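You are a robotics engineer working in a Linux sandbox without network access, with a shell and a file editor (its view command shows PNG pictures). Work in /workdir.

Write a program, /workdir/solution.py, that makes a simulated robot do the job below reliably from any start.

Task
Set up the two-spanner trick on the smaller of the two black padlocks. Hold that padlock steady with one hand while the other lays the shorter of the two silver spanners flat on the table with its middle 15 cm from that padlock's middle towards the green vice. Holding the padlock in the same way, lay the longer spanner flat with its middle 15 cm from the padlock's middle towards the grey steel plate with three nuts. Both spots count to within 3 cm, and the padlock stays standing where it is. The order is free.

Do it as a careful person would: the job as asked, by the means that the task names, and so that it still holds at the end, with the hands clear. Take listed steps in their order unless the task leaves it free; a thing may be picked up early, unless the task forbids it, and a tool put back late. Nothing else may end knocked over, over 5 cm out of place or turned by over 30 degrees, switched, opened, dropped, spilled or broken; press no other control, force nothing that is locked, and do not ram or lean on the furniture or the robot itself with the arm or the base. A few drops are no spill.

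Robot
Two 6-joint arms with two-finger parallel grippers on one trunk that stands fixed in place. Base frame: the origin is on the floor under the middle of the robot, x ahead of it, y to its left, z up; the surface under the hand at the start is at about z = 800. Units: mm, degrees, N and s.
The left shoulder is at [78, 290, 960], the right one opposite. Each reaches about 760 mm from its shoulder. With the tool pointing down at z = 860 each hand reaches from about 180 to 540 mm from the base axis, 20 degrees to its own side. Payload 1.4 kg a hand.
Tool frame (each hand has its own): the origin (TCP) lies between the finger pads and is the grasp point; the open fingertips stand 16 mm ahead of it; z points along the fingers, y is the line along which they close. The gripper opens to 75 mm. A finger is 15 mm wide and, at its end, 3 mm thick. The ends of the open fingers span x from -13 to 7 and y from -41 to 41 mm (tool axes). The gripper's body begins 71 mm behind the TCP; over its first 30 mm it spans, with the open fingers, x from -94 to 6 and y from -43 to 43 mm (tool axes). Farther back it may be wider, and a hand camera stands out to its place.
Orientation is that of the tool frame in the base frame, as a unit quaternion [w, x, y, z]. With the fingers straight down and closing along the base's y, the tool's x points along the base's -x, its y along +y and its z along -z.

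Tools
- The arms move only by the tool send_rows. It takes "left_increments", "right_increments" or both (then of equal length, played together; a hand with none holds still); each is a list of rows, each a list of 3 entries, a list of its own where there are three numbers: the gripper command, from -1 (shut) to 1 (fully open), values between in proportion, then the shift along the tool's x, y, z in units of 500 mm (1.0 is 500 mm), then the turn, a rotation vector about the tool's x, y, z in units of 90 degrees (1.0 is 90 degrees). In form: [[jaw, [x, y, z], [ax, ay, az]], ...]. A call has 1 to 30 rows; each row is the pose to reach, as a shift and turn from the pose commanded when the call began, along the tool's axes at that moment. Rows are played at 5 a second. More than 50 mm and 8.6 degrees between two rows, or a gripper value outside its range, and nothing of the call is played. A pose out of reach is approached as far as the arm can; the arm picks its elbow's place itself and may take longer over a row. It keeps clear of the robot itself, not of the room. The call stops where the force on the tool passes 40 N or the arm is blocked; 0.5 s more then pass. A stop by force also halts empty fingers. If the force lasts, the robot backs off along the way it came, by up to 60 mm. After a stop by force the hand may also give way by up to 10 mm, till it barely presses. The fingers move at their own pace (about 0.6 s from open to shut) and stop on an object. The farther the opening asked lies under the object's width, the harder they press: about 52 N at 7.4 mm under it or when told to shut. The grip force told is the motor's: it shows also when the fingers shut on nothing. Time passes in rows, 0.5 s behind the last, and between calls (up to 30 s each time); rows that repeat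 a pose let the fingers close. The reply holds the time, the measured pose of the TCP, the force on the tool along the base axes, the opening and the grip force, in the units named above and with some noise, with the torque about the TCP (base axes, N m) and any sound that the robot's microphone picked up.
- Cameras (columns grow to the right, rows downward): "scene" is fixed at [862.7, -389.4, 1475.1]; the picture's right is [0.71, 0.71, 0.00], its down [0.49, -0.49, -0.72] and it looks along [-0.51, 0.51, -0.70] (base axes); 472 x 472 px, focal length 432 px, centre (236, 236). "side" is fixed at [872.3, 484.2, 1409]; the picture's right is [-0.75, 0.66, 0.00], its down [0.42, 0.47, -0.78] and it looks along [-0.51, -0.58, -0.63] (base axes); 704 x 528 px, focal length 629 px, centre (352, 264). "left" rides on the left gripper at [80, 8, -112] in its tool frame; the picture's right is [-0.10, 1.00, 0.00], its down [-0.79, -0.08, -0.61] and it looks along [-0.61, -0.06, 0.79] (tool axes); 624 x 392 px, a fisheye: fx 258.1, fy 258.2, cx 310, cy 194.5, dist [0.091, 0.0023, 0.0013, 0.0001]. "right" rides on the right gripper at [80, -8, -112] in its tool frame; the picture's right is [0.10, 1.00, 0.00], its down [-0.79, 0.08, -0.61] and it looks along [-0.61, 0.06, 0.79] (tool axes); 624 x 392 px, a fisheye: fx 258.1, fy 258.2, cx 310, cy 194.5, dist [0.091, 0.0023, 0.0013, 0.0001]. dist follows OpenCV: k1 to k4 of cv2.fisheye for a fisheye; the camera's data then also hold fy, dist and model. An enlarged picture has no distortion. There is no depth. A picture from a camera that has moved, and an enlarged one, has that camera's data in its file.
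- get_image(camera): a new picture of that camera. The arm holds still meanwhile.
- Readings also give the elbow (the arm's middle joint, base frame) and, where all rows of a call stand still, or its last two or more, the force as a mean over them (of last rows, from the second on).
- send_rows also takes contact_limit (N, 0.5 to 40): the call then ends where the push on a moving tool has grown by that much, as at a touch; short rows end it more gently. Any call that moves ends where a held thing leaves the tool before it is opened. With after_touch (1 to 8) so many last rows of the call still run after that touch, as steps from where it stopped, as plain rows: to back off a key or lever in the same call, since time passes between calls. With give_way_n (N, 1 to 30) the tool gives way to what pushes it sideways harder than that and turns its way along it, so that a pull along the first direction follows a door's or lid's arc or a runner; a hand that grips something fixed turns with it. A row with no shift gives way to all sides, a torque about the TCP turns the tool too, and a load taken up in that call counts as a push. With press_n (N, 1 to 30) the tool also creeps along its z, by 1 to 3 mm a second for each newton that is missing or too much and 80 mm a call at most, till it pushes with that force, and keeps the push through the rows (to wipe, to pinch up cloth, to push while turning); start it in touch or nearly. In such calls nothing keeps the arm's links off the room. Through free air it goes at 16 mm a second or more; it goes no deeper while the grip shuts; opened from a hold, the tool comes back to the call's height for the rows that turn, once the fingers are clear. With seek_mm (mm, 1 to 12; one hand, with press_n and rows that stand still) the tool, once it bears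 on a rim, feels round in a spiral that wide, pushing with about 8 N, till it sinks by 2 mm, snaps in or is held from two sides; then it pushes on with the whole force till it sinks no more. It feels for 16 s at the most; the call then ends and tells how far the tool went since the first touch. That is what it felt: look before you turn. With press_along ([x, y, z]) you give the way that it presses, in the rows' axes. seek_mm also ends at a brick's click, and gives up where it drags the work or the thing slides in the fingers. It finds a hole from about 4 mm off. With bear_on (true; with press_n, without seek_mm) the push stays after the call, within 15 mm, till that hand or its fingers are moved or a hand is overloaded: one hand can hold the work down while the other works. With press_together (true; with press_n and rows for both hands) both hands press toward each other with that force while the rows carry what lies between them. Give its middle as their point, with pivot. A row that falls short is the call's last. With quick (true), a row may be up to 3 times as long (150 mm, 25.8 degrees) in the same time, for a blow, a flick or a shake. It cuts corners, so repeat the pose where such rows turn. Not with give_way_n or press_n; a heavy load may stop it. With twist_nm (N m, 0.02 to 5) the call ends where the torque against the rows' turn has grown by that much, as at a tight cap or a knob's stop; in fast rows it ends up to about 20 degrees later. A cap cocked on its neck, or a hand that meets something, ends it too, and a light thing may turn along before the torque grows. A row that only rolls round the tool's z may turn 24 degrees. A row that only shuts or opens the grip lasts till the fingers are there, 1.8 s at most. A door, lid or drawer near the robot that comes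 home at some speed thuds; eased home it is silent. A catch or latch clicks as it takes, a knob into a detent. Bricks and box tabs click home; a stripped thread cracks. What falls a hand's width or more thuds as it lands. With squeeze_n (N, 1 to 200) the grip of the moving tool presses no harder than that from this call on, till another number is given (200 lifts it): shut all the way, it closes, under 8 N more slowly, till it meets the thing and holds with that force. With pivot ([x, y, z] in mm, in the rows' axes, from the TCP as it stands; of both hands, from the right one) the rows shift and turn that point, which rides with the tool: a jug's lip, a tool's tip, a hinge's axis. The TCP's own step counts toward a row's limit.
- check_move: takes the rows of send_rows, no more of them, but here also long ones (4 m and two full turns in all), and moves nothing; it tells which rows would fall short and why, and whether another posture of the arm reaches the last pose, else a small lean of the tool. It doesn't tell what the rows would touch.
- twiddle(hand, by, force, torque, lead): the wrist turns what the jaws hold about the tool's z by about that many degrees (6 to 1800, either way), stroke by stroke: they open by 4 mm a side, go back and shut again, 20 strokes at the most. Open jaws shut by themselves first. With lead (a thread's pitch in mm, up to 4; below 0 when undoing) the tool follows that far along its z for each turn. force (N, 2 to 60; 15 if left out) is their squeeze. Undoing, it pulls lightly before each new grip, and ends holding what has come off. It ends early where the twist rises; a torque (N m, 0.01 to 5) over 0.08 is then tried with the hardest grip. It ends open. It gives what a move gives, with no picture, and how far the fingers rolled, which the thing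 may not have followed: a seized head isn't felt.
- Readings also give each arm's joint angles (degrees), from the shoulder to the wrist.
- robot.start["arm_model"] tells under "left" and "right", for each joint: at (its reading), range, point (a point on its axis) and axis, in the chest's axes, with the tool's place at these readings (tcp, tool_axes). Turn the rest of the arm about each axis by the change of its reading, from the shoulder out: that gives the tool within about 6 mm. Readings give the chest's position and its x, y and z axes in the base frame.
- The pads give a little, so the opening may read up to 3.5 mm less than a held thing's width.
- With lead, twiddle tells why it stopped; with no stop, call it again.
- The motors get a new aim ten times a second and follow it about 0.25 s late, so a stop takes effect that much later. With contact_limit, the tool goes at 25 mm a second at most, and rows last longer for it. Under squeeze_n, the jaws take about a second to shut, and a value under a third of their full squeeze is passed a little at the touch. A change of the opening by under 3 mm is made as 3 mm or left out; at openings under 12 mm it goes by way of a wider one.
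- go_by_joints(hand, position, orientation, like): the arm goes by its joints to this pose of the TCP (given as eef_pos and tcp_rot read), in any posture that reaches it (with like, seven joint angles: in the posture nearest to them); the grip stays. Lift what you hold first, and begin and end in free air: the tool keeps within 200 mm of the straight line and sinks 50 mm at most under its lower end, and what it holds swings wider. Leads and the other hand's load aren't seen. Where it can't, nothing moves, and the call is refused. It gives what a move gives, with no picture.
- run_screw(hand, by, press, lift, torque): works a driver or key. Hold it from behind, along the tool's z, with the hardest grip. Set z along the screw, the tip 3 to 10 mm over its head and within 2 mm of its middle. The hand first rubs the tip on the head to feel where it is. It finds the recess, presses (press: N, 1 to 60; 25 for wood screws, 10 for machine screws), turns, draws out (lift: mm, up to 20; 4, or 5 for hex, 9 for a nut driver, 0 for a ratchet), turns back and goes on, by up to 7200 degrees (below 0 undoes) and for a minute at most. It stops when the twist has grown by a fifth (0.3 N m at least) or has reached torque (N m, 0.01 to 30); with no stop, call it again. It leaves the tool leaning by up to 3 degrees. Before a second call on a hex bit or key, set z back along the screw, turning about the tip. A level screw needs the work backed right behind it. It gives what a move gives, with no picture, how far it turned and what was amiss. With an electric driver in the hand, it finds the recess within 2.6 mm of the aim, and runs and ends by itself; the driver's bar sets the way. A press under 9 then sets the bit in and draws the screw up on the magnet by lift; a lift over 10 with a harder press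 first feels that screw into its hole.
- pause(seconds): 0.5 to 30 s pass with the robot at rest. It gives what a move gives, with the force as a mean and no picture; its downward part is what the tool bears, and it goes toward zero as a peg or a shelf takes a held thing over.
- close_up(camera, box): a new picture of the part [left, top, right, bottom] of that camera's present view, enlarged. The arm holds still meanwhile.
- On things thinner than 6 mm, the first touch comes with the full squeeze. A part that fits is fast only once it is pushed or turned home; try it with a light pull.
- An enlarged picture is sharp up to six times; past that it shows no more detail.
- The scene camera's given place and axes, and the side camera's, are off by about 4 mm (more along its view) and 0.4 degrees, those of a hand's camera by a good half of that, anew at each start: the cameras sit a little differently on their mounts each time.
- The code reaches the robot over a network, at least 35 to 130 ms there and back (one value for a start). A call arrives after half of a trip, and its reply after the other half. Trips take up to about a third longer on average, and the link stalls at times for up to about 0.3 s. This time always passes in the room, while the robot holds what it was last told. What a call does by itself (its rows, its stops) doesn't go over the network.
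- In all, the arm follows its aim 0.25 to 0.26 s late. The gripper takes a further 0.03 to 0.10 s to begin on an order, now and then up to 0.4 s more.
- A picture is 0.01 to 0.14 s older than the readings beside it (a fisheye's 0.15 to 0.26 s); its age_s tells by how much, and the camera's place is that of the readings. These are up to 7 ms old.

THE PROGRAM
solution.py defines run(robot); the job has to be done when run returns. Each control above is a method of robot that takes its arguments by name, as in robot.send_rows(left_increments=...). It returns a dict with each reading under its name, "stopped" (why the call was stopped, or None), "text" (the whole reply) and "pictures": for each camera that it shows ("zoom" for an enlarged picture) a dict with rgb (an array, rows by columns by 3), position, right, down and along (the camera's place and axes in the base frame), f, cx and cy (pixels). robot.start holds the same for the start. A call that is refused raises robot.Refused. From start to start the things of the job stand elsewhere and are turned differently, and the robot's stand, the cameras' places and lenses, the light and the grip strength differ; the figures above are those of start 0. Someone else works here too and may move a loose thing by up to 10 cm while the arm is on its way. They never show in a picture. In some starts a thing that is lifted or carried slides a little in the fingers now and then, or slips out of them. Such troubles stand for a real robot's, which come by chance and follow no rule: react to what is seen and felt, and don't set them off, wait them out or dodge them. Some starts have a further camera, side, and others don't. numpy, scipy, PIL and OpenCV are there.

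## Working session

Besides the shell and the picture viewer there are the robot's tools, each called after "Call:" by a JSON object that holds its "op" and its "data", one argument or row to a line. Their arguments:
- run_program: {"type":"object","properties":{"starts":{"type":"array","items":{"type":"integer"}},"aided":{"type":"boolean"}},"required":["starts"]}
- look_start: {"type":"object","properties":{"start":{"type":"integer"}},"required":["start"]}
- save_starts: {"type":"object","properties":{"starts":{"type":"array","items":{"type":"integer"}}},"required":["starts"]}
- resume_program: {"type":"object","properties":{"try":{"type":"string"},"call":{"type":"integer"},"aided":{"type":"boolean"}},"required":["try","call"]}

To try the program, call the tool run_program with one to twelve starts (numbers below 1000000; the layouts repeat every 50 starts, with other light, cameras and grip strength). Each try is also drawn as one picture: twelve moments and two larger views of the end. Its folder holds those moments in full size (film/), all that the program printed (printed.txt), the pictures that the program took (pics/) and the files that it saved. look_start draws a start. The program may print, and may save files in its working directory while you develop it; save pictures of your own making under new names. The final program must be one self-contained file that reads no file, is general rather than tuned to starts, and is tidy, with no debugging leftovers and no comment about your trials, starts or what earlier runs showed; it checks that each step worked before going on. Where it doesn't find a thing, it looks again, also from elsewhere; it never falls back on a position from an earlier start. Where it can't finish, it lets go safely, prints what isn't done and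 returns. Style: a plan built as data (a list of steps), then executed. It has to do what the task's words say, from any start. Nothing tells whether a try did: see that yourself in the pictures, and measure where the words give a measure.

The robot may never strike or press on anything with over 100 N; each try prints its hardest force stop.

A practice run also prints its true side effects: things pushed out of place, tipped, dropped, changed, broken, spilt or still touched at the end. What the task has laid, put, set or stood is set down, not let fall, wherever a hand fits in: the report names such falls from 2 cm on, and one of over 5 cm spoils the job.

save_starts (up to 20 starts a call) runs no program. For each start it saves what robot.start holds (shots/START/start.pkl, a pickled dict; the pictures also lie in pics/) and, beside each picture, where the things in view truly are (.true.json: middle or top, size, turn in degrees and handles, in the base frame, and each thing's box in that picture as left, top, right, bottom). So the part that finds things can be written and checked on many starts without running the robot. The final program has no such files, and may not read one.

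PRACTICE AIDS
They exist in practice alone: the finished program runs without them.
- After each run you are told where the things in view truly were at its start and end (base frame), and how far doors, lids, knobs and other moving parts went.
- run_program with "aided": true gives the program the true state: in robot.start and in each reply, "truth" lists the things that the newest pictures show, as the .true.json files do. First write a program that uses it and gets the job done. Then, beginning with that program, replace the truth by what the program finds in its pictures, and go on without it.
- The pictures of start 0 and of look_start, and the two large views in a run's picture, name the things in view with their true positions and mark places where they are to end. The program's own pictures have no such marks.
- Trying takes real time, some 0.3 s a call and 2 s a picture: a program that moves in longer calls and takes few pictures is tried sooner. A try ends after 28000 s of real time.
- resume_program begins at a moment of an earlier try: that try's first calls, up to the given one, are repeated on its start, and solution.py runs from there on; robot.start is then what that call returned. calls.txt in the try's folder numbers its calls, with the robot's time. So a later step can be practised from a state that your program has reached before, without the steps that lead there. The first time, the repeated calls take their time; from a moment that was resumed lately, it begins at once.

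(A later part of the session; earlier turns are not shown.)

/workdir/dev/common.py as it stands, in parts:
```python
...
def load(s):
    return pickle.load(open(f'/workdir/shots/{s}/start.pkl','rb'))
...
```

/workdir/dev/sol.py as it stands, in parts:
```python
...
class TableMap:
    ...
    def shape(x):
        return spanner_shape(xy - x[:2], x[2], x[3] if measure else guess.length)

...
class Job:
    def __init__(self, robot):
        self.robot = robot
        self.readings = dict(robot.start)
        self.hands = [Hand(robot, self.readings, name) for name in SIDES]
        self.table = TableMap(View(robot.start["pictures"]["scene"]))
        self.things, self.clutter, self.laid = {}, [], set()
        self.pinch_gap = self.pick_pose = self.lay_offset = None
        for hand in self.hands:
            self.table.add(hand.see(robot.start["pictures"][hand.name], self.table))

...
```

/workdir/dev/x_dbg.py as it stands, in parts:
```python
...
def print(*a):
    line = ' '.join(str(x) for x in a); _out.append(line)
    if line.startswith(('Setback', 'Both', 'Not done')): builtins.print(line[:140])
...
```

Call:
{"op": "run_program", "data": {
  "starts": [2,5,7,8,12,16,21,31]
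}}

```text
start 2: the program ran to its end; ended at 210 s after 99 calls; force stops 0; side effects: none; picture: runs/010_start2/film.png
truly, at the start (base frame, mm): small padlock middle [414.0, -148.0, 816.0], turned -90.0 degrees; seventeen millimetre spanner middle [211.0, 191.0, 803.0], turned -90.0 degrees; wooden table top top [625.0, -50.0, 800.0], turned -90.0 degrees; nineteen millimetre spanner middle [306.0, -224.0, 804.0], turned -90.0 degrees; small padlock shackle middle [414.0, -147.0, 844.0], slid to 0.1 (shut 0.0, open 8.0); large lock nut middle [520.0, -405.0, 813.0], turned -90.0 degrees; small lock nut middle [520.0, -490.0, 812.0], turned -90.0 degrees; big padlock middle [663.0, -285.0, 819.0], turned -82.0 degrees; wing nut middle [520.0, -575.0, 818.0], turned -90.0 degrees
truly, at the end (base frame, mm): small padlock middle [415.0, -150.0, 816.0], turned -90.0 degrees; seventeen millimetre spanner middle [438.0, -5.0, 803.0], turned -90.0 degrees; wooden table top top [625.0, -50.0, 800.0], turned -90.0 degrees; nineteen millimetre spanner middle [458.0, -297.0, 804.0], turned -141.0 degrees; small padlock shackle middle [415.0, -149.0, 844.0], slid to 0.1 (shut 0.0, open 8.0); large lock nut middle [520.0, -405.0, 813.0], turned -90.0 degrees; small lock nut middle [520.0, -490.0, 812.0], turned -90.0 degrees; blue padlock shackle middle [582.0, 329.0, 809.0], slid to 0.1 (shut 0.0, open 9.0); blue padlock middle [612.0, 342.0, 809.0], turned -65.0 degrees; blue padlock key middle [631.0, 350.0, 809.0], turned -65.0 degrees; wing nut middle [520.0, -575.0, 818.0], turned -90.0 degrees; big padlock shackle middle [663.0, -284.0, 852.0], slid to 0.1 (shut 0.0, open 11.0); big padlock middle [663.0, -285.0, 819.0], turned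 -82.0 degrees
truly, parts that move: small padlock shackle slides from 0 (shut) to 8 (open) mm: 0.1 at the start, 0.1 to 0.1 on the way, 0.1 at the end; blue padlock shackle slides from 0 (shut) to 9 (open) mm: 0.1 at the start, 0.1 to 0.1 on the way, 0.1 at the end; big padlock shackle slides from 0 (shut) to 11 (open) mm: 0.1 at the start, 0.1 to 0.1 on the way, 0.1 at the end
Both spanners lie on their spots.

start 5: the program ran to its end; ended at 567 s after 271 calls; force stops 0; side effects: none; picture: runs/010_start5/film.png
truly, at the start (base frame, mm): small padlock middle [577.0, -28.0, 816.0], turned -90.0 degrees; seventeen millimetre spanner middle [534.0, 323.0, 803.0], turned -90.0 degrees; wooden table top top [675.0, -100.0, 800.0], turned -90.0 degrees; nineteen millimetre spanner middle [537.0, -109.0, 804.0], turned -90.0 degrees; small padlock shackle middle [577.0, -27.0, 844.0], slid to 0.1 (shut 0.0, open 8.0); blue padlock shackle middle [632.0, 279.0, 809.0], slid to 0.1 (shut 0.0, open 9.0); blue padlock middle [662.0, 292.0, 809.0], turned -65.0 degrees
truly, at the end (base frame, mm): small padlock middle [575.0, -25.0, 816.0], turned -91.0 degrees; seventeen millimetre spanner middle [580.0, 124.0, 803.0], turned -54.0 degrees; wooden table top top [675.0, -100.0, 800.0], turned -90.0 degrees; nineteen millimetre spanner middle [572.0, -176.0, 804.0], turned -109.0 degrees; large lock nut middle [570.0, -455.0, 813.0], turned -90.0 degrees; blue padlock shackle middle [632.0, 279.0, 809.0], slid to 0.1 (shut 0.0, open 9.0); small lock nut middle [570.0, -540.0, 812.0], turned -90.0 degrees; small padlock shackle middle [575.0, -24.0, 844.0], slid to 0.1 (shut 0.0, open 8.0); blue padlock middle [662.0, 292.0, 809.0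], turned -65.0 degrees
truly, parts that move: small padlock shackle slides from 0 (shut) to 8 (open) mm: 0.1 at the start, 0.1 to 0.1 on the way, 0.1 at the end; blue padlock shackle slides from 0 (shut) to 9 (open) mm: 0.1 at the start, 0.1 to 0.1 on the way, 0.1 at the end; big padlock shackle slides from 0 (shut) to 11 (open) mm: 0.1 at the start, 0.1 to 0.1 on the way, 0.1 at the end; vice jaw slides from 0 (shut) to 80 (open) mm: -0 at the start, -0 to -0 on the way, -0 at the end; green padlock shackle slides from 0 (shut) to 8 (open) mm: 0.1 at the start, 0.1 to 0.1 on the way, 0.1 at the end; hasp turns from 0 (shut) to 175 (open) degrees: 0 at the start, 0 to 0 on the way, 0 at the end
Setback: the left arm was stopped: stopped in row 7 (left hand): the held thing left the tool; the commanded pose is now the measured one
Setback: the left arm was stopped: stopped in row 2 (left hand): the held thing left the tool; the commanded pose is now the measured one
Setback: the left arm was stopped: stopped in row 4 (left hand): the held thing left the tool; the commanded pose is now the measured one
Setback: the left arm was stopped: stopped in row 3 (left hand): the held thing left the tool; the commanded pose is now the measured one
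Both spanners lie on their spots.

start 7: the program ran to its end; ended at 462 s after 211 calls; force stops 0; side effects: padlock was pushed out of place; picture: runs/010_start7/film.png
truly, at the start (base frame, mm): small padlock middle [576.0, -208.0, 816.0], turned -90.0 degrees; seventeen millimetre spanner middle [345.0, 8.0, 803.0], turned -90.0 degrees; wooden table top top [725.0, -150.0, 800.0], turned -90.0 degrees; nineteen millimetre spanner middle [467.0, -414.0, 804.0], turned -90.0 degrees; small padlock shackle middle [576.0, -207.0, 844.0], slid to 0.1 (shut 0.0, open 8.0)
truly, at the end (base frame, mm): small padlock middle [581.0, -202.0, 816.0], turned -46.0 degrees; seventeen millimetre spanner middle [590.0, -58.0, 803.0], turned -36.0 degrees; wooden table top top [725.0, -150.0, 800.0], turned -90.0 degrees; nineteen millimetre spanner middle [593.0, -347.0, 804.0], turned -43.0 degrees; small padlock shackle middle [581.0, -201.0, 844.0], slid to 0.1 (shut 0.0, open 8.0); large lock nut middle [620.0, -505.0, 813.0], turned -90.0 degrees; blue padlock shackle middle [682.0, 229.0, 809.0], slid to 0.1 (shut 0.0, open 9.0)
truly, parts that move: small padlock shackle slides from 0 (shut) to 8 (open) mm: 0.1 at the start, 0.1 to 0.1 on the way, 0.1 at the end; blue padlock shackle slides from 0 (shut) to 9 (open) mm: 0.1 at the start, 0.1 to 0.1 on the way, 0.1 at the end; big padlock shackle slides from 0 (shut) to 11 (open) mm: 0.1 at the start, 0.1 to 0.1 on the way, 0.1 at the end
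Setback: the fingers didn't close on the short spanner's handle
Setback: the left arm was stopped: stopped in row 8 (left hand): the held thing left the tool; the commanded pose is now the measured one
Both spanners lie on their spots.

start 8: the program ran to its end; ended at 312 s after 144 calls; force stops 0; side effects: none; picture: runs/010_start8/film.png
truly, at the start (base frame, mm): small padlock middle [458.0, -288.0, 816.0], turned -90.0 degrees; seventeen millimetre spanner middle [367.0, -85.0, 803.0], turned -90.0 degrees; wooden table top top [675.0, -150.0, 800.0], turned -90.0 degrees; nineteen millimetre spanner middle [318.0, -475.0, 804.0], turned -90.0 degrees; small padlock shackle middle [458.0, -287.0, 844.0], slid to 0.1 (shut 0.0, open 8.0); large lock nut middle [570.0, -505.0, 813.0], turned -90.0 degrees; small lock nut middle [570.0, -590.0, 812.0], turned -90.0 degrees
truly, at the end (base frame, mm): small padlock middle [465.0, -288.0, 816.0], turned -61.0 degrees; seventeen millimetre spanner middle [482.0, -144.0, 803.0], turned -52.0 degrees; wooden table top top [675.0, -150.0, 800.0], turned -90.0 degrees; nineteen millimetre spanner middle [509.0, -424.0, 804.0], turned -5.0 degrees; small padlock shackle middle [465.0, -287.0, 844.0], slid to 0.1 (shut 0.0, open 8.0); large lock nut middle [570.0, -505.0, 813.0], turned -90.0 degrees; blue padlock shackle middle [632.0, 229.0, 809.0], slid to 0.1 (shut 0.0, open 9.0); blue padlock middle [662.0, 242.0, 809.0], turned -65.0 degrees; blue padlock key middle [681.0, 250.0, 809.0], turned -65.0 degrees; small lock nut middle [570.0, -590.0, 812.0], turned -90.0 degrees
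truly, parts that move: small padlock shackle slides from 0 (shut) to 8 (open) mm: 0.1 at the start, 0.1 to 0.1 on the way, 0.1 at the end; blue padlock shackle slides from 0 (shut) to 9 (open) mm: 0.1 at the start, 0.1 to 0.1 on the way, 0.1 at the end; big padlock shackle slides from 0 (shut) to 11 (open) mm: 0.1 at the start, 0.1 to 0.1 on the way, 0.1 at the end; vice jaw slides from 0 (shut) to 80 (open) mm: -0 at the start, -0 to -0 on the way, -0 at the end
Setback: the fingers didn't close on the short spanner's handle
Both spanners lie on their spots.

start 12: the program ran to its end; ended at 399 s after 161 calls; force stops 0; side effects: padlock was pushed out of place; picture: runs/010_start12/film.png
truly, at the start (base frame, mm): small padlock middle [553.0, -273.0, 816.0], turned -90.0 degrees; seventeen millimetre spanner middle [425.0, 204.0, 803.0], turned -90.0 degrees; wooden table top top [675.0, -150.0, 800.0], turned -90.0 degrees; nineteen millimetre spanner middle [436.0, -283.0, 804.0], turned -90.0 degrees; small padlock shackle middle [553.0, -272.0, 844.0], slid to 0.1 (shut 0.0, open 8.0); large lock nut middle [570.0, -505.0, 813.0], turned -90.0 degrees; big padlock shackle middle [712.0, -384.0, 852.0], slid to 0.1 (shut 0.0, open 11.0); small lock nut middle [570.0, -590.0, 812.0], turned -90.0 degrees
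truly, at the end (base frame, mm): small padlock middle [558.0, -287.0, 816.0], turned 20.0 degrees; seventeen millimetre spanner middle [566.0, -131.0, 803.0], turned -43.0 degrees; wooden table top top [675.0, -150.0, 800.0], turned -90.0 degrees; nineteen millimetre spanner middle [564.0, -416.0, 804.0], turned -146.0 degrees; small padlock shackle middle [558.0, -287.0, 844.0], slid to 0.1 (shut 0.0, open 8.0); blue padlock shackle middle [632.0, 229.0, 809.0], slid to 0.1 (shut 0.0, open 9.0); large lock nut middle [570.0, -505.0, 813.0], turned -90.0 degrees; blue padlock middle [662.0, 242.0, 809.0], turned -65.0 degrees
truly, parts that move: small padlock shackle slides from 0 (shut) to 8 (open) mm: 0.1 at the start, 0.1 to 0.1 on the way, 0.1 at the end; big padlock shackle slides from 0 (shut) to 11 (open) mm: 0.1 at the start, 0.1 to 0.1 on the way, 0.1 at the end; blue padlock shackle slides from 0 (shut) to 9 (open) mm: 0.1 at the start, 0.1 to 0.1 on the way, 0.1 at the end; vice jaw slides from 0 (shut) to 80 (open) mm: -0 at the start, -0 to -0 on the way, -0 at the end
Setback: the hand didn't get to the padlock
Setback: the fingers didn't close on the padlock
Setback: there is no clear way to lay the long spanner
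Setback: there is no clear way to lay the long spanner
Setback: there is no clear way to lay the long spanner
Setback: there is no clear way to lay the long spanner
Setback: there is no clear way to lay the long spanner
Setback: there is no clear way to lay the long spanner
Not done: the long spanner isn't laid on its spot

start 16: the program ran to its end; ended at 218 s after 102 calls; force stops 0; side effects: none; picture: runs/010_start16/film.png
truly, at the start (base frame, mm): small padlock middle [440.0, 73.0, 816.0], turned -90.0 degrees; seventeen millimetre spanner middle [378.0, 137.0, 803.0], turned -90.0 degrees; wooden table top top [675.0, -150.0, 800.0], turned -90.0 degrees; nineteen millimetre spanner middle [359.0, -341.0, 804.0], turned -90.0 degrees; small padlock shackle middle [440.0, 74.0, 844.0], slid to 0.1 (shut 0.0, open 8.0); vice jaw middle [620.0, 620.0, 870.0], slid to -0.0 (shut 0.0, open 80.0)
truly, at the end (base frame, mm): small padlock middle [440.0, 70.0, 816.0], turned -89.0 degrees; seventeen millimetre spanner middle [483.0, 215.0, 803.0], turned -111.0 degrees; wooden table top top [675.0, -150.0, 800.0], turned -90.0 degrees; nineteen millimetre spanner middle [471.0, -75.0, 804.0], turned -98.0 degrees; small padlock shackle middle [440.0, 71.0, 844.0], slid to 0.1 (shut 0.0, open 8.0); large lock nut middle [570.0, -505.0, 813.0], turned -90.0 degrees; blue padlock shackle middle [632.0, 229.0, 809.0], slid to 0.1 (shut 0.0, open 9.0); blue padlock middle [662.0, 242.0, 809.0], turned -65.0 degrees; small lock nut middle [570.0, -590.0, 812.0], turned -90.0 degrees; blue padlock key middle [681.0, 250.0, 809.0], turned -65.0 degrees; big padlock shackle middle [712.0, -384.0, 852.0], slid to 0.1 (shut 0.0,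 open 11.0)
truly, parts that move: small padlock shackle slides from 0 (shut) to 8 (open) mm: 0.1 at the start, 0.1 to 0.1 on the way, 0.1 at the end; vice jaw slides from 0 (shut) to 80 (open) mm: -0 at the start, -0 to -0 on the way, -0 at the end; blue padlock shackle slides from 0 (shut) to 9 (open) mm: 0.1 at the start, 0.1 to 0.1 on the way, 0.1 at the end; big padlock shackle slides from 0 (shut) to 11 (open) mm: 0.1 at the start, 0.1 to 0.1 on the way, 0.1 at the end; green padlock shackle slides from 0 (shut) to 8 (open) mm: 0.1 at the start, 0.1 to 0.1 on the way, 0.1 at the end
Both spanners lie on their spots.

start 21: the program ran to its end; ended at 330 s after 166 calls; force stops 0; side effects: padlock was pushed out of place; picture: runs/010_start21/film.png
truly, at the start (base frame, mm): small padlock middle [659.0, -4.0, 816.0], turned -90.0 degrees; seventeen millimetre spanner middle [497.0, 310.0, 803.0], turned -90.0 degrees; wooden table top top [725.0, -100.0, 800.0], turned -90.0 degrees; nineteen millimetre spanner middle [615.0, -106.0, 804.0], turned -90.0 degrees; large lock nut middle [620.0, -455.0, 813.0], turned -90.0 degrees; small lock nut middle [620.0, -540.0, 812.0], turned -90.0 degrees; wing nut middle [620.0, -625.0, 818.0], turned -90.0 degrees; small padlock shackle middle [659.0, -3.0, 844.0], slid to 0.1 (shut 0.0, open 8.0)
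truly, at the end (base frame, mm): small padlock middle [647.0, -7.0, 816.0], turned -27.0 degrees; seventeen millimetre spanner middle [664.0, 147.0, 803.0], turned -31.0 degrees; wooden table top top [725.0, -100.0, 800.0], turned -90.0 degrees; nineteen millimetre spanner middle [639.0, -157.0, 804.0], turned -129.0 degrees; large lock nut middle [620.0, -455.0, 813.0], turned -90.0 degrees; blue padlock shackle middle [682.0, 279.0, 809.0], slid to 0.1 (shut 0.0, open 9.0); small lock nut middle [620.0, -540.0, 812.0], turned -90.0 degrees
truly, parts that move: small padlock shackle slides from 0 (shut) to 8 (open) mm: 0.1 at the start, 0.1 to 0.1 on the way, 0.1 at the end; blue padlock shackle slides from 0 (shut) to 9 (open) mm: 0.1 at the start, 0.1 to 0.1 on the way, 0.1 at the end; big padlock shackle slides from 0 (shut) to 11 (open) mm: 0.1 at the start, 0.1 to 0.1 on the way, 0.1 at the end; vice jaw slides from 0 (shut) to 80 (open) mm: -0 at the start, -0 to -0 on the way, -0 at the end; green padlock shackle slides from 0 (shut) to 8 (open) mm: 0.1 at the start, 0.1 to 0.1 on the way, 0.1 at the end; hasp turns from 0 (shut) to 175 (open) degrees: 0 at the start, 0 to 0 on the way, 0 at the end
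Both spanners lie on their spots.

start 31: the program ran to its end; ended at 304 s after 138 calls; force stops 0; side effects: none; picture: runs/010_start31/film.png
truly, at the start (base frame, mm): small padlock middle [701.0, 14.0, 816.0], turned -90.0 degrees; seventeen millimetre spanner middle [453.0, 205.0, 803.0], turned -90.0 degrees; wooden table top top [725.0, -100.0, 800.0], turned -90.0 degrees; nineteen millimetre spanner middle [492.0, -96.0, 804.0], turned -90.0 degrees; small padlock shackle middle [701.0, 15.0, 844.0], slid to 0.1 (shut 0.0, open 8.0); blue padlock shackle middle [682.0, 279.0, 809.0], slid to 0.1 (shut 0.0, open 9.0)
truly, at the end (base frame, mm): small padlock middle [701.0, 19.0, 816.0], turned -90.0 degrees; seventeen millimetre spanner middle [694.0, 167.0, 803.0], turned -14.0 degrees; wooden table top top [725.0, -100.0, 800.0], turned -90.0 degrees; nineteen millimetre spanner middle [679.0, -131.0, 804.0], turned -160.0 degrees; large lock nut middle [620.0, -455.0, 813.0], turned -90.0 degrees; blue padlock shackle middle [682.0, 279.0, 809.0], slid to 0.1 (shut 0.0, open 9.0)
truly, parts that move: small padlock shackle slides from 0 (shut) to 8 (open) mm: 0.1 at the start, 0.1 to 0.1 on the way, 0.1 at the end; blue padlock shackle slides from 0 (shut) to 9 (open) mm: 0.1 at the start, 0.1 to 0.1 on the way, 0.1 at the end; big padlock shackle slides from 0 (shut) to 11 (open) mm: 0.1 at the start, 0.1 to 0.1 on the way, 0.1 at the end; green padlock shackle slides from 0 (shut) to 8 (open) mm: 0.1 at the start, 0.1 to 0.1 on the way, 0.1 at the end; hasp turns from 0 (shut) to 175 (open) degrees: 0 at the start, 0 to 0 on the way, 0 at the end
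Setback: the fingers didn't close on the short spanner's handle
Both spanners lie on their spots.
```

```bash
cd /workdir/runs && for s in 7 8 21; do echo "=== $s"; grep -v 'settle\|look' 010_start$s/dbg.txt | sed -e "s/'vice.*'short/'short/" -e 's/ clutter.*//' | cut -c1-220; done
```

```text
=== 7
[54s #22] survey {'short spanner': '(331,17 y89 181x36 m0.94)', 'long spanner': '(453,-411 y89 208x42 m0.95)', 'padlock': '(565,-203 y-87 37x15 m1.00)'}
[54s #22] plan ['hold:r', 'take:l', 'carry:l', 'lay:l', 'rest:l', 'release:r', 'rest:r']
[66s #26]   approach right padlock (562,-204 y-90 38x15 m0.70) [[558.3, -203.9, 831.0, 0.8, 24.7, -0.0]]
[76s #30] hold right [ 558.5 -204.5  825.9    0.3   24.6   -0.4] gap 37.7 7.7
[85s #34]   approach left short spanner (332,16 y89 181x36 m0.95) [[332.4, 36.0, 816.9, -91.2, 38.7, -0.2], [565.5, -42.0, 816.9, -38.9, 38.7, -0.2]]
Setback: the fingers didn't close on the short spanner's handle
[160s #69] survey {'short spanner': '(399,19 y89 180x36 m0.95)', 'long spanner': '(453,-411 y89 208x42 m0.95)', 'padlock': '(565,-201 y-87 37x15 m1.00)'}
[160s #69] plan ['hold:r', 'take:l', 'carry:l', 'lay:l', 'rest:l', 'release:r', 'rest:r']
[172s #73]   approach right padlock (563,-201 y-90 38x15 m0.74) [[559.0, -201.0, 831.0, 1.1, 24.7, -0.0]]
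[188s #82] hold right [ 559.5 -201.3  833.1    1.    25.1   -0. ] gap 37.7 14.5
[196s #86]   approach left short spanner (400,18 y90 180x36 m0.96) [[400.2, 36.8, 817.0, -90.5, 38.4, -0.2], [566.5, -39.6, 817.0, -37.3, 38.4, -0.2]]
[206s #92] take left [400.1  34.  818.1 -90.3  39.2  -0.3] gap 12.9 50.2
Setback: the left arm was stopped: stopped in row 8 (left hand): the held thing left the tool; the commanded pose is now the measured one
[217s #98] put_down left [499.1 -10.8 844.3 -61.1  42.1   0.9] gap 35.9 0.1
[278s #125] survey {'short spanner': '(472,-9 y-69 180x36 m0.93)', 'long spanner': '(453,-411 y89 208x42 m0.95)', 'padlock': '(565,-198 y-88 37x15 m1.00)'}
[278s #125] plan ['hold:r', 'take:l', 'carry:l', 'lay:l', 'rest:l', 'release:r', 'rest:r']
[291s #129]   approach right padlock (562,-198 y-88 38x15 m0.73) [[559.0, -198.0, 831.6, 2.4, 25.2, -0.1]]
[305s #137] hold right [ 558.6 -197.8  832.1    2.4   24.8   -0.2] gap 37.7 8.3
[314s #141]   approach left short spanner (472,-9 y-70 180x36 m0.95) [[465.9, 7.9, 817.0, -69.5, 38.2, -0.2], [566.5, -37.5, 817.0, -36.3, 38.2, -0.2]]
[324s #146] take left [469.8   4.7 818.6 -69.6  38.7   0.6] gap 12.9 51.0
[331s #150] carry left [568.6 -39.4 850.2 -36.8  39.4  -0.2] gap 12.9 50.7
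[340s #157] put_down left [571.3 -39.7 817.2 -36.   39.3  -0.1] gap 35.9 0.1
[343s #159] lay left [552.9 -26.7 886.  -36.1  38.9  -0.2] gap 35.9 0.1
[361s #170] survey {'short spanner': '(579,-50 y-37 178x36 m0.93)', 'long spanner': '(453,-412 y88 209x42 m0.94)', 'padlock': '(565,-195 y-88 37x15 m1.00)'}
[361s #170] plan ['hold:l', 'take:r', 'carry:r', 'lay:r', 'rest:r', 'release:l', 'rest:l']
[386s #174]   approach left padlock (564,-194 y-87 38x15 m1.00) [[557.4, -176.1, 854.5, -43.5, 61.0, 0.1]]
[396s #177] hold left [ 558.4 -178.3  856.2  -43.3   61.4   -0.2] gap 5.2 12.1
[405s #181]   approach right long spanner (453,-412 y89 209x42 m0.97) [[453.5, -407.2, 817.6, -91.2, 25.0, 0.4], [576.8, -339.8, 817.6, -44.1, 25.0, 0.4]]
[415s #186] take right [ 451.4 -406.2  822.   -90.8   24.8   -0.1] gap 15.2 51.5
[422s #190] carry right [ 580.9 -339.7  850.6  -44.5   26.8    1.6] gap 15.2 51.4
[429s #195] put_down right [ 581.5 -338.3  821.7  -43.7   25.4    1.7] gap 36.3 0.1
[432s #197] lay right [ 560.1 -337.4  891.3  -44.    25.4    1.2] gap 36.3 0.1
[462s #211] survey {'short spanner': '(579,-50 y-37 178x36 m0.93)', 'long spanner': '(581,-341 y-44 206x41 m0.96)', 'padlock': '(572,-197 y-48 35x14 m0.99)'}
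Both spanners lie on their spots.
NOTE 96 stopped in row 8 (left hand): the held thing left the tool; the commanded pose is now the measured one
=== 8
[51s #22] survey {'short spanner': '(363,-76 y89 178x36 m0.92)', 'long spanner': '(311,-469 y89 202x40 m0.93)', 'padlock': '(451,-283 y86 36x14 m0.99)'}
[51s #22] plan ['hold:r', 'take:l', 'carry:l', 'lay:l', 'rest:l', 'release:r', 'rest:r']
[63s #26]   approach right padlock (451,-282 y89 38x15 m0.98) [[448.0, -282.1, 832.1, -0.3, 25.2, 0.0]]
[74s #32] hold right [ 449.7 -282.4  831.5   -0.5   25.4    0.1] gap 37.8 9.0
[84s #36]   approach left short spanner (362,-77 y89 178x36 m0.71) [[362.0, -65.3, 817.1, -90.5, 36.5, -0.1], [465.8, -124.2, 817.1, -49.5, 36.5, -0.1]]
Setback: the fingers didn't close on the short spanner's handle
[130s #58] survey {'short spanner': '(418,-111 y83 178x36 m0.94)', 'long spanner': '(311,-469 y89 202x40 m0.93)', 'padlock': '(452,-281 y88 35x14 m1.00)'}
[130s #58] plan ['hold:r', 'take:l', 'carry:l', 'lay:l', 'rest:l', 'release:r', 'rest:r']
[139s #62]   approach right padlock (452,-280 y90 38x15 m0.99) [[448.2, -280.3, 832.1, 0.0, 25.2, 0.0]]
[148s #65] hold right [ 448.6 -280.3  831.8    0.1   25.4   -0.1] gap 37.4 9.7
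[156s #70]   approach left short spanner (418,-111 y83 178x36 m0.94) [[419.8, -99.6, 817.0, -97.4, 36.6, -0.1], [466.5, -122.5, 817.0, -52.4, 36.6, -0.1]]
[169s #75] take left [ 420.6 -102.3  819.1  -97.6   37.3    0.3] gap 12.9 53.9
[176s #80] carry left [ 468.6 -124.1  849.8  -52.8   38.6   -0.2] gap 12.9 53.6
[183s #86] put_down left [ 470.5 -127.   819.1  -52.3   38.     0.1] gap 36.0 0.0
[187s #88] lay left [ 454.  -110.1  886.7  -52.4   37.2   -0. ] gap 36.0 0.0
[215s #101] survey {'short spanner': '(476,-135 y-53 178x36 m0.93)', 'long spanner': '(311,-469 y89 202x40 m0.93)', 'padlock': '(453,-280 y-89 35x14 m0.99)'}
[215s #101] plan ['hold:l', 'take:r', 'carry:r', 'lay:r', 'rest:r', 'release:l', 'rest:l']
[230s #105]   approach left padlock (451,-276 y-85 38x15 m0.99) [[445.0, -256.6, 854.6, -57.3, 61.1, 0.0]]
[242s #110] hold left [ 448.5 -258.2  856.7  -57.2   61.5    0.2] gap 4.9 12.3
[250s #114]   approach right long spanner (311,-469 y89 202x40 m0.95) [[310.9, -465.0, 817.4, -91.1, 17.3, -0.1], [497.1, -416.4, 817.4, -5.0, 17.3, -0.1]]
[260s #120] take right [ 312.3 -467.7  817.8  -90.8   17.5   -0.3] gap 15.0 54.4
[269s #123] carry right [ 496.5 -419.   841.1   -5.1   18.2   -0.6] gap 15.0 53.8
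[275s #128] put_down right [ 499.8 -419.8  817.7   -5.3   17.1   -0.7] gap 36.0 0.0
[278s #130] lay right [ 480.2 -413.3  888.8   -5.2   17.5   -0.5] gap 36.0 0.1
[312s #144] survey {'short spanner': '(476,-135 y-53 178x36 m0.93)', 'long spanner': '(501,-418 y-6 208x42 m0.93)', 'padlock': '(459,-282 y-64 36x14 m1.00)'}
Both spanners lie on their spots.
=== 21
[14s #9] survey {'short spanner': '(489,323 y89 177x35 m0.79)', 'long spanner': '(610,-97 y89 204x41 m0.91)', 'padlock': '(652,4 y-88 35x14 m0.95)'}
[14s #9] plan ['hold:r', 'take:l', 'carry:l', 'lay:l', 'rest:l', 'release:r', 'rest:r']
[35s #13]   approach right padlock (652,4 y84 38x15 m0.98) [[645.8, 3.5, 833.9, 5.3, 52.6, 1.6]]
[51s #23] hold right [644.1   3.3 830.6   5.5  52.    1.2] gap 37.8 9.0
[59s #27]   approach left short spanner (489,322 y89 177x35 m0.96) [[488.8, 331.0, 817.2, -90.7, 35.4, 0.3], [648.4, 158.5, 817.2, -32.2, 35.4, 0.3]]
[68s #32] take left [487.1 331.8 819.  -90.2  35.3   0.3] gap 13.0 50.4
[74s #36] carry left [646.7 161.7 846.9 -32.5  36.    1.1] gap 13.0 49.9
[90s #48] put_down left [652.4 163.3 826.7 -31.7  35.8   1.2] gap 35.6 0.0
[93s #50] lay left [630.8 165.5 895.  -32.2  35.7   0.7] gap 36.0 0.0
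[110s #61] survey {'short spanner': '(656,158 y-32 179x36 m0.89)', 'long spanner': '(610,-97 y89 205x41 m0.91)', 'padlock': '(651,5 y-89 34x13 m0.96)'}
[110s #61] plan ['take:r', 'carry:r', 'hold:l', 'lay:r', 'rest:r', 'release:l', 'rest:l']
[137s #65]   approach right long spanner (609,-95 y89 205x41 m0.91) [[607.1, -106.8, 819.9, 89.3, 37.4, -10.3], [633.4, -154.2, 819.9, 62.6, 37.4, -10.3]]
[145s #69] take right [ 607.2 -106.6  816.4   89.2   37.4  -10.5] gap 15.2 50.3
[154s #75] carry right [ 633.2 -151.3  833.6   62.7   37.6  -10.3] gap 15.2 50.4
[174s #87]   approach left padlock (666,-8 y79 38x15 m0.76) [[659.2, -5.2, 834.5, -25.9, 52.5, -0.9]]
[191s #96] hold left [655.2  -7.6 835.2 -26.7  51.8  -1.5] gap 12.4 7.7
[197s #101] put_down right [ 648.1 -164.5  817.1   62.5   38.5  -11.3] gap 36.0 0.0
[199s #102] lay right [ 629.4 -168.8  878.7   62.7   38.4  -11.1] gap 36.0 0.0
[218s #114] survey {'short spanner': '(656,158 y-32 179x36 m0.88)', 'long spanner': '(653,-156 y62 205x41 m0.91)', 'padlock': '(640,3 y-28 35x14 m1.00)'}
[218s #114] plan ['hold:l', 'take:r', 'carry:r', 'lay:r', 'rest:r', 'release:l', 'rest:l']
[242s #118]   approach left padlock (640,2 y-27 38x15 m0.98) [[635.4, 4.8, 831.0, -27.3, 45.7, 0.0]]
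[256s #126] hold left [636.    5.3 829.8 -26.9  45.6   0.1] gap 15.2 13.2
[264s #130]   approach right long spanner (653,-155 y62 205x41 m0.92) [[643.4, -172.3, 818.3, 62.2, 39.0, -4.9], [619.9, -162.3, 818.3, 50.8, 39.0, -4.9]]
[279s #141] take right [ 645.6 -171.6  815.4   62.2   39.7   -5.4] gap 15.2 49.8
[285s #144] carry right [ 613.6 -165.7  822.    50.8   37.7   -4. ] gap 15.2 50.0
[293s #151] put_down right [ 625.8 -160.1  823.3   50.8   40.6   -6.2] gap 36.3 0.1
[295s #152] lay right [ 606.4 -164.2  884.    50.7   40.5   -5.9] gap 36.3 0.2
[330s #166] survey {'short spanner': '(656,158 y-32 179x36 m0.88)', 'long spanner': '(635,-150 y50 204x41 m0.90)', 'padlock': '(640,2 y-28 35x14 m0.99)'}
Both spanners lie on their spots.
```

```bash
cd /workdir/runs && for s in 5; do echo "=== $s"; grep -v 'look\|survey\|plan\|padlock' 010_start$s/dbg.txt | grep -v 'settle right' | cut -c1-200 | head -50; done; echo === 12; grep -v 'survey\|plan' 010_start12/dbg.txt | sed -n '28,75p' | cut -c1-200; grep NOTE 010_start12/dbg.txt | head
```

```text
=== 5
      settle left [ 0.2 -0.3 -0.  -0.2 -0.1  0.2]
      settle left [ 0.8  0.8 -0.5  0.1  0.1 -0.1]
      settle left [ 0.1 -0.5  1.1 -0.2 -0.2 -0.1]
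[81s #33] hold right [573.  -26.6 827.4   5.4  32.3   0.2] gap 37.6 9.4
      settle left [ 1.1  1.8 -0.2  0.4 -0.3  0. ]
[89s #37]   approach left short spanner (539,325 y89 179x36 m0.98) [[539.3, 330.1, 817.7, -91.1, 24.3, 0.9], [583.2, 127.1, 817.7, -59.9, 24.3, 0.9]]
      settle left [ 0.8 -0.8  3.6 -0.1  0.1  0.3]
      settle left [ 1.1 -0.4 -1.6 -0.   0.1 -0. ]
[99s #42] take left [535.9 329.8 813.7 -90.8  24.7  -0. ] gap 12.8 57.5
      settle left [-0.4  0.  -0.9 -0.3  0.2 -0.4]
Setback: the left arm was stopped: stopped in row 7 (left hand): the held thing left the tool; the commanded pose is now the measured one
[108s #48] put_down left [564.3 214.  830.6 -73.3  25.1   1.8] gap 36.0 0.0
      settle left [ 0.  -1.2  1.7 -0.  -0.1 -0.1]
      settle left [-0.5  0.2  3.3  0.   0.7 -0.1]
[165s #71] hold right [573.9 -25.1 831.9   6.   32.9  -0.6] gap 37.6 15.5
      settle left [-0.9  0.6 -0.8 -0.1  0.1 -0.3]
[173s #75]   approach left short spanner (553,250 y-79 179x36 m0.97) [[551.6, 255.0, 817.5, -79.3, 23.8, 0.0], [581.9, 129.3, 817.5, -55.1, 23.8, 0.0]]
      settle left [ 2.1 -0.5  1.9  0.   0.   0.3]
      settle left [ 0.7  0.4  1.1 -0.1 -0.1  0.4]
[181s #79] take left [550.  255.2 813.6 -79.2  23.8  -0.1] gap 12.8 57.1
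Setback: the left arm was stopped: stopped in row 2 (left hand): the held thing left the tool; the commanded pose is now the measured one
[189s #84] put_down left [552.6 254.6 820.1 -79.6  24.    0.5] gap 36.0 0.0
      settle left [ 0.6 -0.4 -0.5  0.   0.   0. ]
      settle left [-1.5  1.5  1.9  0.3  0.2 -0. ]
[249s #112] hold right [572.8 -26.2 832.8   6.4  32.3  -0.4] gap 37.6 11.7
      settle left [-0.8  0.5  0.4  0.  -0.3  0.2]
[257s #116]   approach left short spanner (547,249 y-80 180x36 m0.97) [[546.0, 254.6, 817.5, -79.6, 23.7, 0.0], [581.8, 129.8, 817.5, -55.1, 23.7, 0.0]]
      settle left [ 0.6 -0.2  1.8 -0.1  0.1 -0.1]
      settle left [-0.2 -0.1 -0.5 -0.   0.1  0.2]
[265s #120] take left [543.9 253.7 813.8 -79.4  24.   -0.1] gap 12.8 56.8
      settle left [ 1.  -0.4  0.7 -0.2  0.   0. ]
Setback: the left arm was stopped: stopped in row 4 (left hand): the held thing left the tool; the commanded pose is now the measured one
[274s #126] put_down left [570.2 186.2 841.  -65.9  26.1   2.3] gap 36.0 0.1
      settle left [-0.2 -0.1  0.2 -0.  -0.3 -0.2]
      settle left [-1.1  0.2  1.3  0.3  0.2 -0.1]
[334s #152] hold right [573.9 -23.5 833.5   5.3  32.9  -0.1] gap 37.6 11.0
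      settle left [ 0.2  0.1 -0.2  0.3 -0.2  0. ]
[342s #156]   approach left short spanner (549,220 y-77 179x36 m0.95) [[547.8, 225.1, 817.5, -76.6, 24.0, 0.0], [581.7, 130.5, 817.5, -56.6, 24.0, 0.0]]
      settle left [-1.1 -1.4 -2.5 -0.2  0.2 -0.5]
      settle left [ 1.3 -0.5  0.1 -0.3  0.1  0. ]
[352s #162] take left [549.3 223.9 813.6 -76.5  24.6  -0.1] gap 12.8 57.5
Setback: the left arm was stopped: stopped in row 3 (left hand): the held thing left the tool; the commanded pose is now the measured one
[358s #166] put_down left [553.2 224.5 821.5 -76.4  24.6   1. ] gap 36.0 0.0
      settle left [-0.5  0.   0.6 -0.  -0.  -0.2]
      settle left [-0.1 -0.2  2.1  0.2  0.5  0.1]
[417s #191] hold right [572.  -22.7 827.7   5.6  32.4  -0.1] gap 37.6 15.5
      settle left [ 1.   1.  -0.1  0.  -0.1  0. ]
[424s #195]   approach left short spanner (545,221 y-78 179x36 m0.96) [[543.8, 225.5, 817.5, -78.1, 23.2, 0.0], [581.3, 131.5, 817.5, -53.9, 23.2, 0.0]]
      settle left [-1.8  0.1 -3.2 -0.3 -0.  -0.4]
      settle left [-1.9  0.3 -0.7 -0.2  0.1 -0.4]
=== 12
      settle left [ 0.2 -0.8 -5.9 -0.1 -0.2 -0. ]
[107s #50] lay left [ 537.2 -110.1  887.4  -42.6   40.7   -0.6] gap 36.5 0.0
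      settle left [-1.5  0.1  1.5  0.   0.2 -0.3]
      settle right [-0.9 -0.3  1.   0.   0.1 -0. ]
      settle right [ 0.1  0.9  2.3 -0.1  0.7  0. ]
[122s #59]    look left 0.88 [-0.7  1.1  0.5] [ 4.4 -9.2 -1.5] at [ 284.5  296.8 1018.5    0.1    5.9   -2. ]
[124s #61]    look right 0.91 [-0.4  2.8 -0.3] [  4.8 -10.9   0.4] at [ 288.  -299.  1017.6    0.2    5.9   -0.1]
      settle left [-0.4 -0.2  3.2 -0.2  0.4  0.1]
[151s #68]    look left 0.81 [1.5 1.4 0.2] [  9.6  -8.8 -11.1] at [ 546.2 -246.3  919.6  -49.5   66.1   -0.3]
[151s #68]   approach left padlock (560,-281 y-87 38x15 m1.00) [[552.8, -261.1, 855.0, -49.4, 66.0, 0.2]]
      settle left [-0.  -0.   2.   0.   0.5  0.1]
      settle left [ 1.5 -0.9 10.2  0.1  0.9  0.2]
Setback: the hand didn't get to the padlock
      settle left [-0.7  0.8 -1.3 -0.  -0.2 -0.1]
      settle left [-1.4  0.1  2.7 -0.1  0.  -0.1]
[174s #83]    look left 0.89 [-0.7  1.2  0.5] [ 4.3 -9.8 -1.6] at [ 283.3  299.1 1022.2    0.2    5.3   -2.3]
[176s #85]    look right 0.92 [-0.5  2.8 -0.3] [  4.7 -10.1   0.6] at [ 287.1 -298.8 1016.3    0.     5.6   -0.1]
      settle left [-0.4 -0.6 -0.2  0.3 -0.1 -0.1]
      settle right [ 0.2 -0.7 -0.2  0.3  0.1 -0.1]
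[203s #92]    look right 0.89 [-0.5  3.1 -0.4] [  4.3 -11.   -1.6] at [ 422.3 -293.1  885.    89.4   13.7   -0.4]
[203s #92]   approach right long spanner (444,-291 y89 206x41 m0.93) [[443.4, -290.3, 817.4, 89.3, 13.5, -0.5], [570.1, -430.3, 817.4, 34.3, 13.5, -0.5]]
      settle right [ 0.8 -0.   0.5  0.   0.1 -0.1]
      settle right [-1.8  0.8  0.9  0.2 -0.1 -0. ]
[213s #97] take right [ 440.7 -289.8  817.1   89.3   13.3   -0.1] gap 14.8 60.3
      settle right [ 0.7  0.4  3.3  0.  -0.  -0.3]
[222s #102] carry right [ 571.6 -430.   837.7   34.3   14.2   -0.7] gap 14.8 59.8
      settle left [-0.1 -0.9 -0.7 -0.1  0.   0.2]
[230s #106]    look left 0.85 [1.5 1.4 0.3] [11.3 -7.9 -9.9] at [ 548.1 -245.1  917.6  -50.5   66.1    1.9]
[230s #106]   approach left padlock (561,-283 y-87 38x15 m0.98) [[554.3, -262.8, 854.7, -50.5, 66.0, 0.2]]
      settle left [ 0.6  0.5  1.8  0.1 -0.2  0.2]
      settle left [-0.3 -0.1 -0.5  0.  -0.2 -0. ]
Setback: the fingers didn't close on the padlock
[249s #116] put_down right [ 573.3 -430.   824.3   34.4   14.2   -0.8] gap 35.9 0.1
      settle right [ 0.3 -0.6  1.5 -0.4 -0.  -0.1]
      settle right [-1.5  1.1  1.6 -0.   0.4 -0. ]
      settle left [ 2.  -1.5 -4.2  0.   0.3 -0. ]
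      settle left [1.2 0.6 3.7 0.  0.4 0.2]
[268s #126]    look left 0.89 [-0.6  1.2  0.5] [ 4.6 -9.8 -1.3] at [ 284.5  298.7 1022.3    0.2    5.6   -1.9]
[269s #128]    look right 0.91 [-0.4  2.8 -0.4] [  4.8 -10.8   0.2] at [ 288.8 -298.7 1013.2   -0.     5.7    0. ]
      settle left [ 0.5  0.7  0.6  0.4 -0.3  0.2]
Setback: there is no clear way to lay the long spanner
[293s #133]    look left 0.91 [-0.8  1.1  0.7] [ 4.5 -8.3 -1.4] at [ 290.6  302.  1010.7    0.7    4.8    0.1]
[294s #135]    look right 0.91 [-0.5  2.8 -0.4] [ 4.7 -9.9  0.4] at [ 288.7 -298.3 1013.    -0.1    5.6   -0.1]
Setback: there is no clear way to lay the long spanner
[314s #138]    look left 0.90 [-0.7  1.1  0.7] [ 4.3 -8.  -1.8] at [ 290.8  302.2 1010.7    0.5    4.9    0.1]
[316s #140]    look right 0.90 [-0.5  2.9 -0.4] [  4.6 -10.4   0.4] at [ 288.5 -298.9 1012.8   -0.1    5.4   -0.1]
Setback: there is no clear way to lay the long spanner
[335s #143]    look left 0.91 [-0.7  1.2  0.7] [ 4.6 -8.9 -1.2] at [ 291.4  301.2 1011.5    0.5    4.8    0.1]
```

```bash
cd /workdir/runs && grep -A22 '#69\] take' 010_start21/dbg.txt | cut -c1-170; grep NOTE 010_start21/dbg.txt; cd ../dev && cat > t_pics.py <<'E'
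import pickle,sys,numpy as np,cv2
L=pickle.load(open(f'/workdir/runs/{sys.argv[1]}/log.pkl','rb'))
ims=[]
for i in map(int,sys.argv[2:]):
    p=list(L[i][2]['pictures'].values())[0]; im=np.zeros((392,624,3),np.uint8); a=p['rgb']
    if a.shape[0]!=392: a=cv2.resize(a,(int(a.shape[1]*392/a.shape[0]),392))
    im[:,:a.shape[1]]=a; cv2.putText(im,str(i),(5,20),0,0.7,(255,255,255),2); ims.append(im)
while len(ims)%3: ims.append(0*ims[0])
cv2.imwrite('o.jpg',np.vstack([np.hstack(ims[k:k+3]) for k in range(0,len(ims),3)])[:,:,::-1])
E
python3 - <<'E'
import pickle
L=pickle.load(open('/workdir/runs/010_start21/log.pkl','rb'))
print([(i,kw['camera']) for i,(n,kw,r) in enumerate(L) if n=='get_image'])
E
```

```text
[145s #69] take right [ 607.2 -106.6  816.4   89.2   37.4  -10.5] gap 15.2 50.3
      settle right [ 1.3 -0.6  3.6 -0.  -0.1 -0.2]
[154s #75] carry right [ 633.2 -151.3  833.6   62.7   37.6  -10.3] gap 15.2 50.4
      settle left [ 1.6 -0.9  0.4  0.3  0.   0.1]
[164s #81]    look left 0.50 [ 2.   3.  -1.7] [-13.8  12.    4.3] at [626.7  14.1 904.9  -8.5  51.1  -0.6]
      settle left [ 1.2 -1.2  1.3 -0.3  0.4  0.3]
[174s #87]    look left 0.63 [ 2.   3.  -1.7] [-13.8  12.    4.3] at [644.7   3.8 906.8 -28.8  52.8  -1. ]
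[174s #87]   approach left padlock (666,-8 y79 38x15 m0.76) [[659.2, -5.2, 834.5, -25.9, 52.5, -0.9]]
      settle left [-0.3  3.5 -1.9  0.2 -0.9 -0.2]
      settle left [ 0.1 -0.4  1.3 -0.   0.2 -0.1]
[191s #96] hold left [655.2  -7.6 835.2 -26.7  51.8  -1.5] gap 12.4 7.7
[192s #98]    look right 0.92 [ 0.2 -1.6  1.2] [-8.9  4.9 -0.6] at [ 630.9 -151.4  831.6   63.    37.   -10. ]
      settle right [-1.1  0.9  2.4 -0.2  0.1  0.2]
[197s #101] put_down right [ 648.1 -164.5  817.1   62.5   38.5  -11.3] gap 36.0 0.0
      settle right [ 1.8  0.4 -8.4  0.2 -0.1  0.1]
[199s #102] lay right [ 629.4 -168.8  878.7   62.7   38.4  -11.1] gap 36.0 0.0
      settle right [-2.  -1.   0.3 -0.3 -0.4  0.1]
      settle left [-3.9 -2.4 -0.7 -0.4 -0.6 -0.3]
      settle left [-0.7  1.4  0.1  0.2 -0.  -0.2]
[216s #111]    look left 0.88 [ 2.   3.  -1.5] [-13.5  13.5   4.1] at [ 289.5  302.9 1009.9    0.5    5.    -0.3]
[218s #113]    look right 0.89 [ 0.7 -1.8  1.1] [-11.9   5.4   0.5] at [ 284.7 -300.4 1011.3   -0.4    4.7    0.5]
[218s #114] survey {'vice': '(669,689 y0 200x200 m0.78)', 'plate': '(614,-536 y-90 247x76 m0.98)', 'short spanner': '(656,158 y-32 179x36 m0.88)', 'long spanner': '(653,-
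[218s #114] plan ['hold:l', 'take:r', 'carry:r', 'lay:r', 'rest:r', 'release:l', 'rest:l']
[(6, 'left'), (8, 'right'), (9, 'scene'), (13, 'right'), (27, 'left'), (38, 'left'), (40, 'left'), (58, 'left'), (60, 'right'), (61, 'scene'), (65, 'right'), (79, 'left'), (81, 'left'), (85, 'left'), (87, 'left'), (98, 'right'), (111, 'left'), (113, 'right'), (114, 'scene'), (118, 'left'), (130, 'right'), (146, 'right'), (161, 'left'), (163, 'right'), (164, 'scene')]
```

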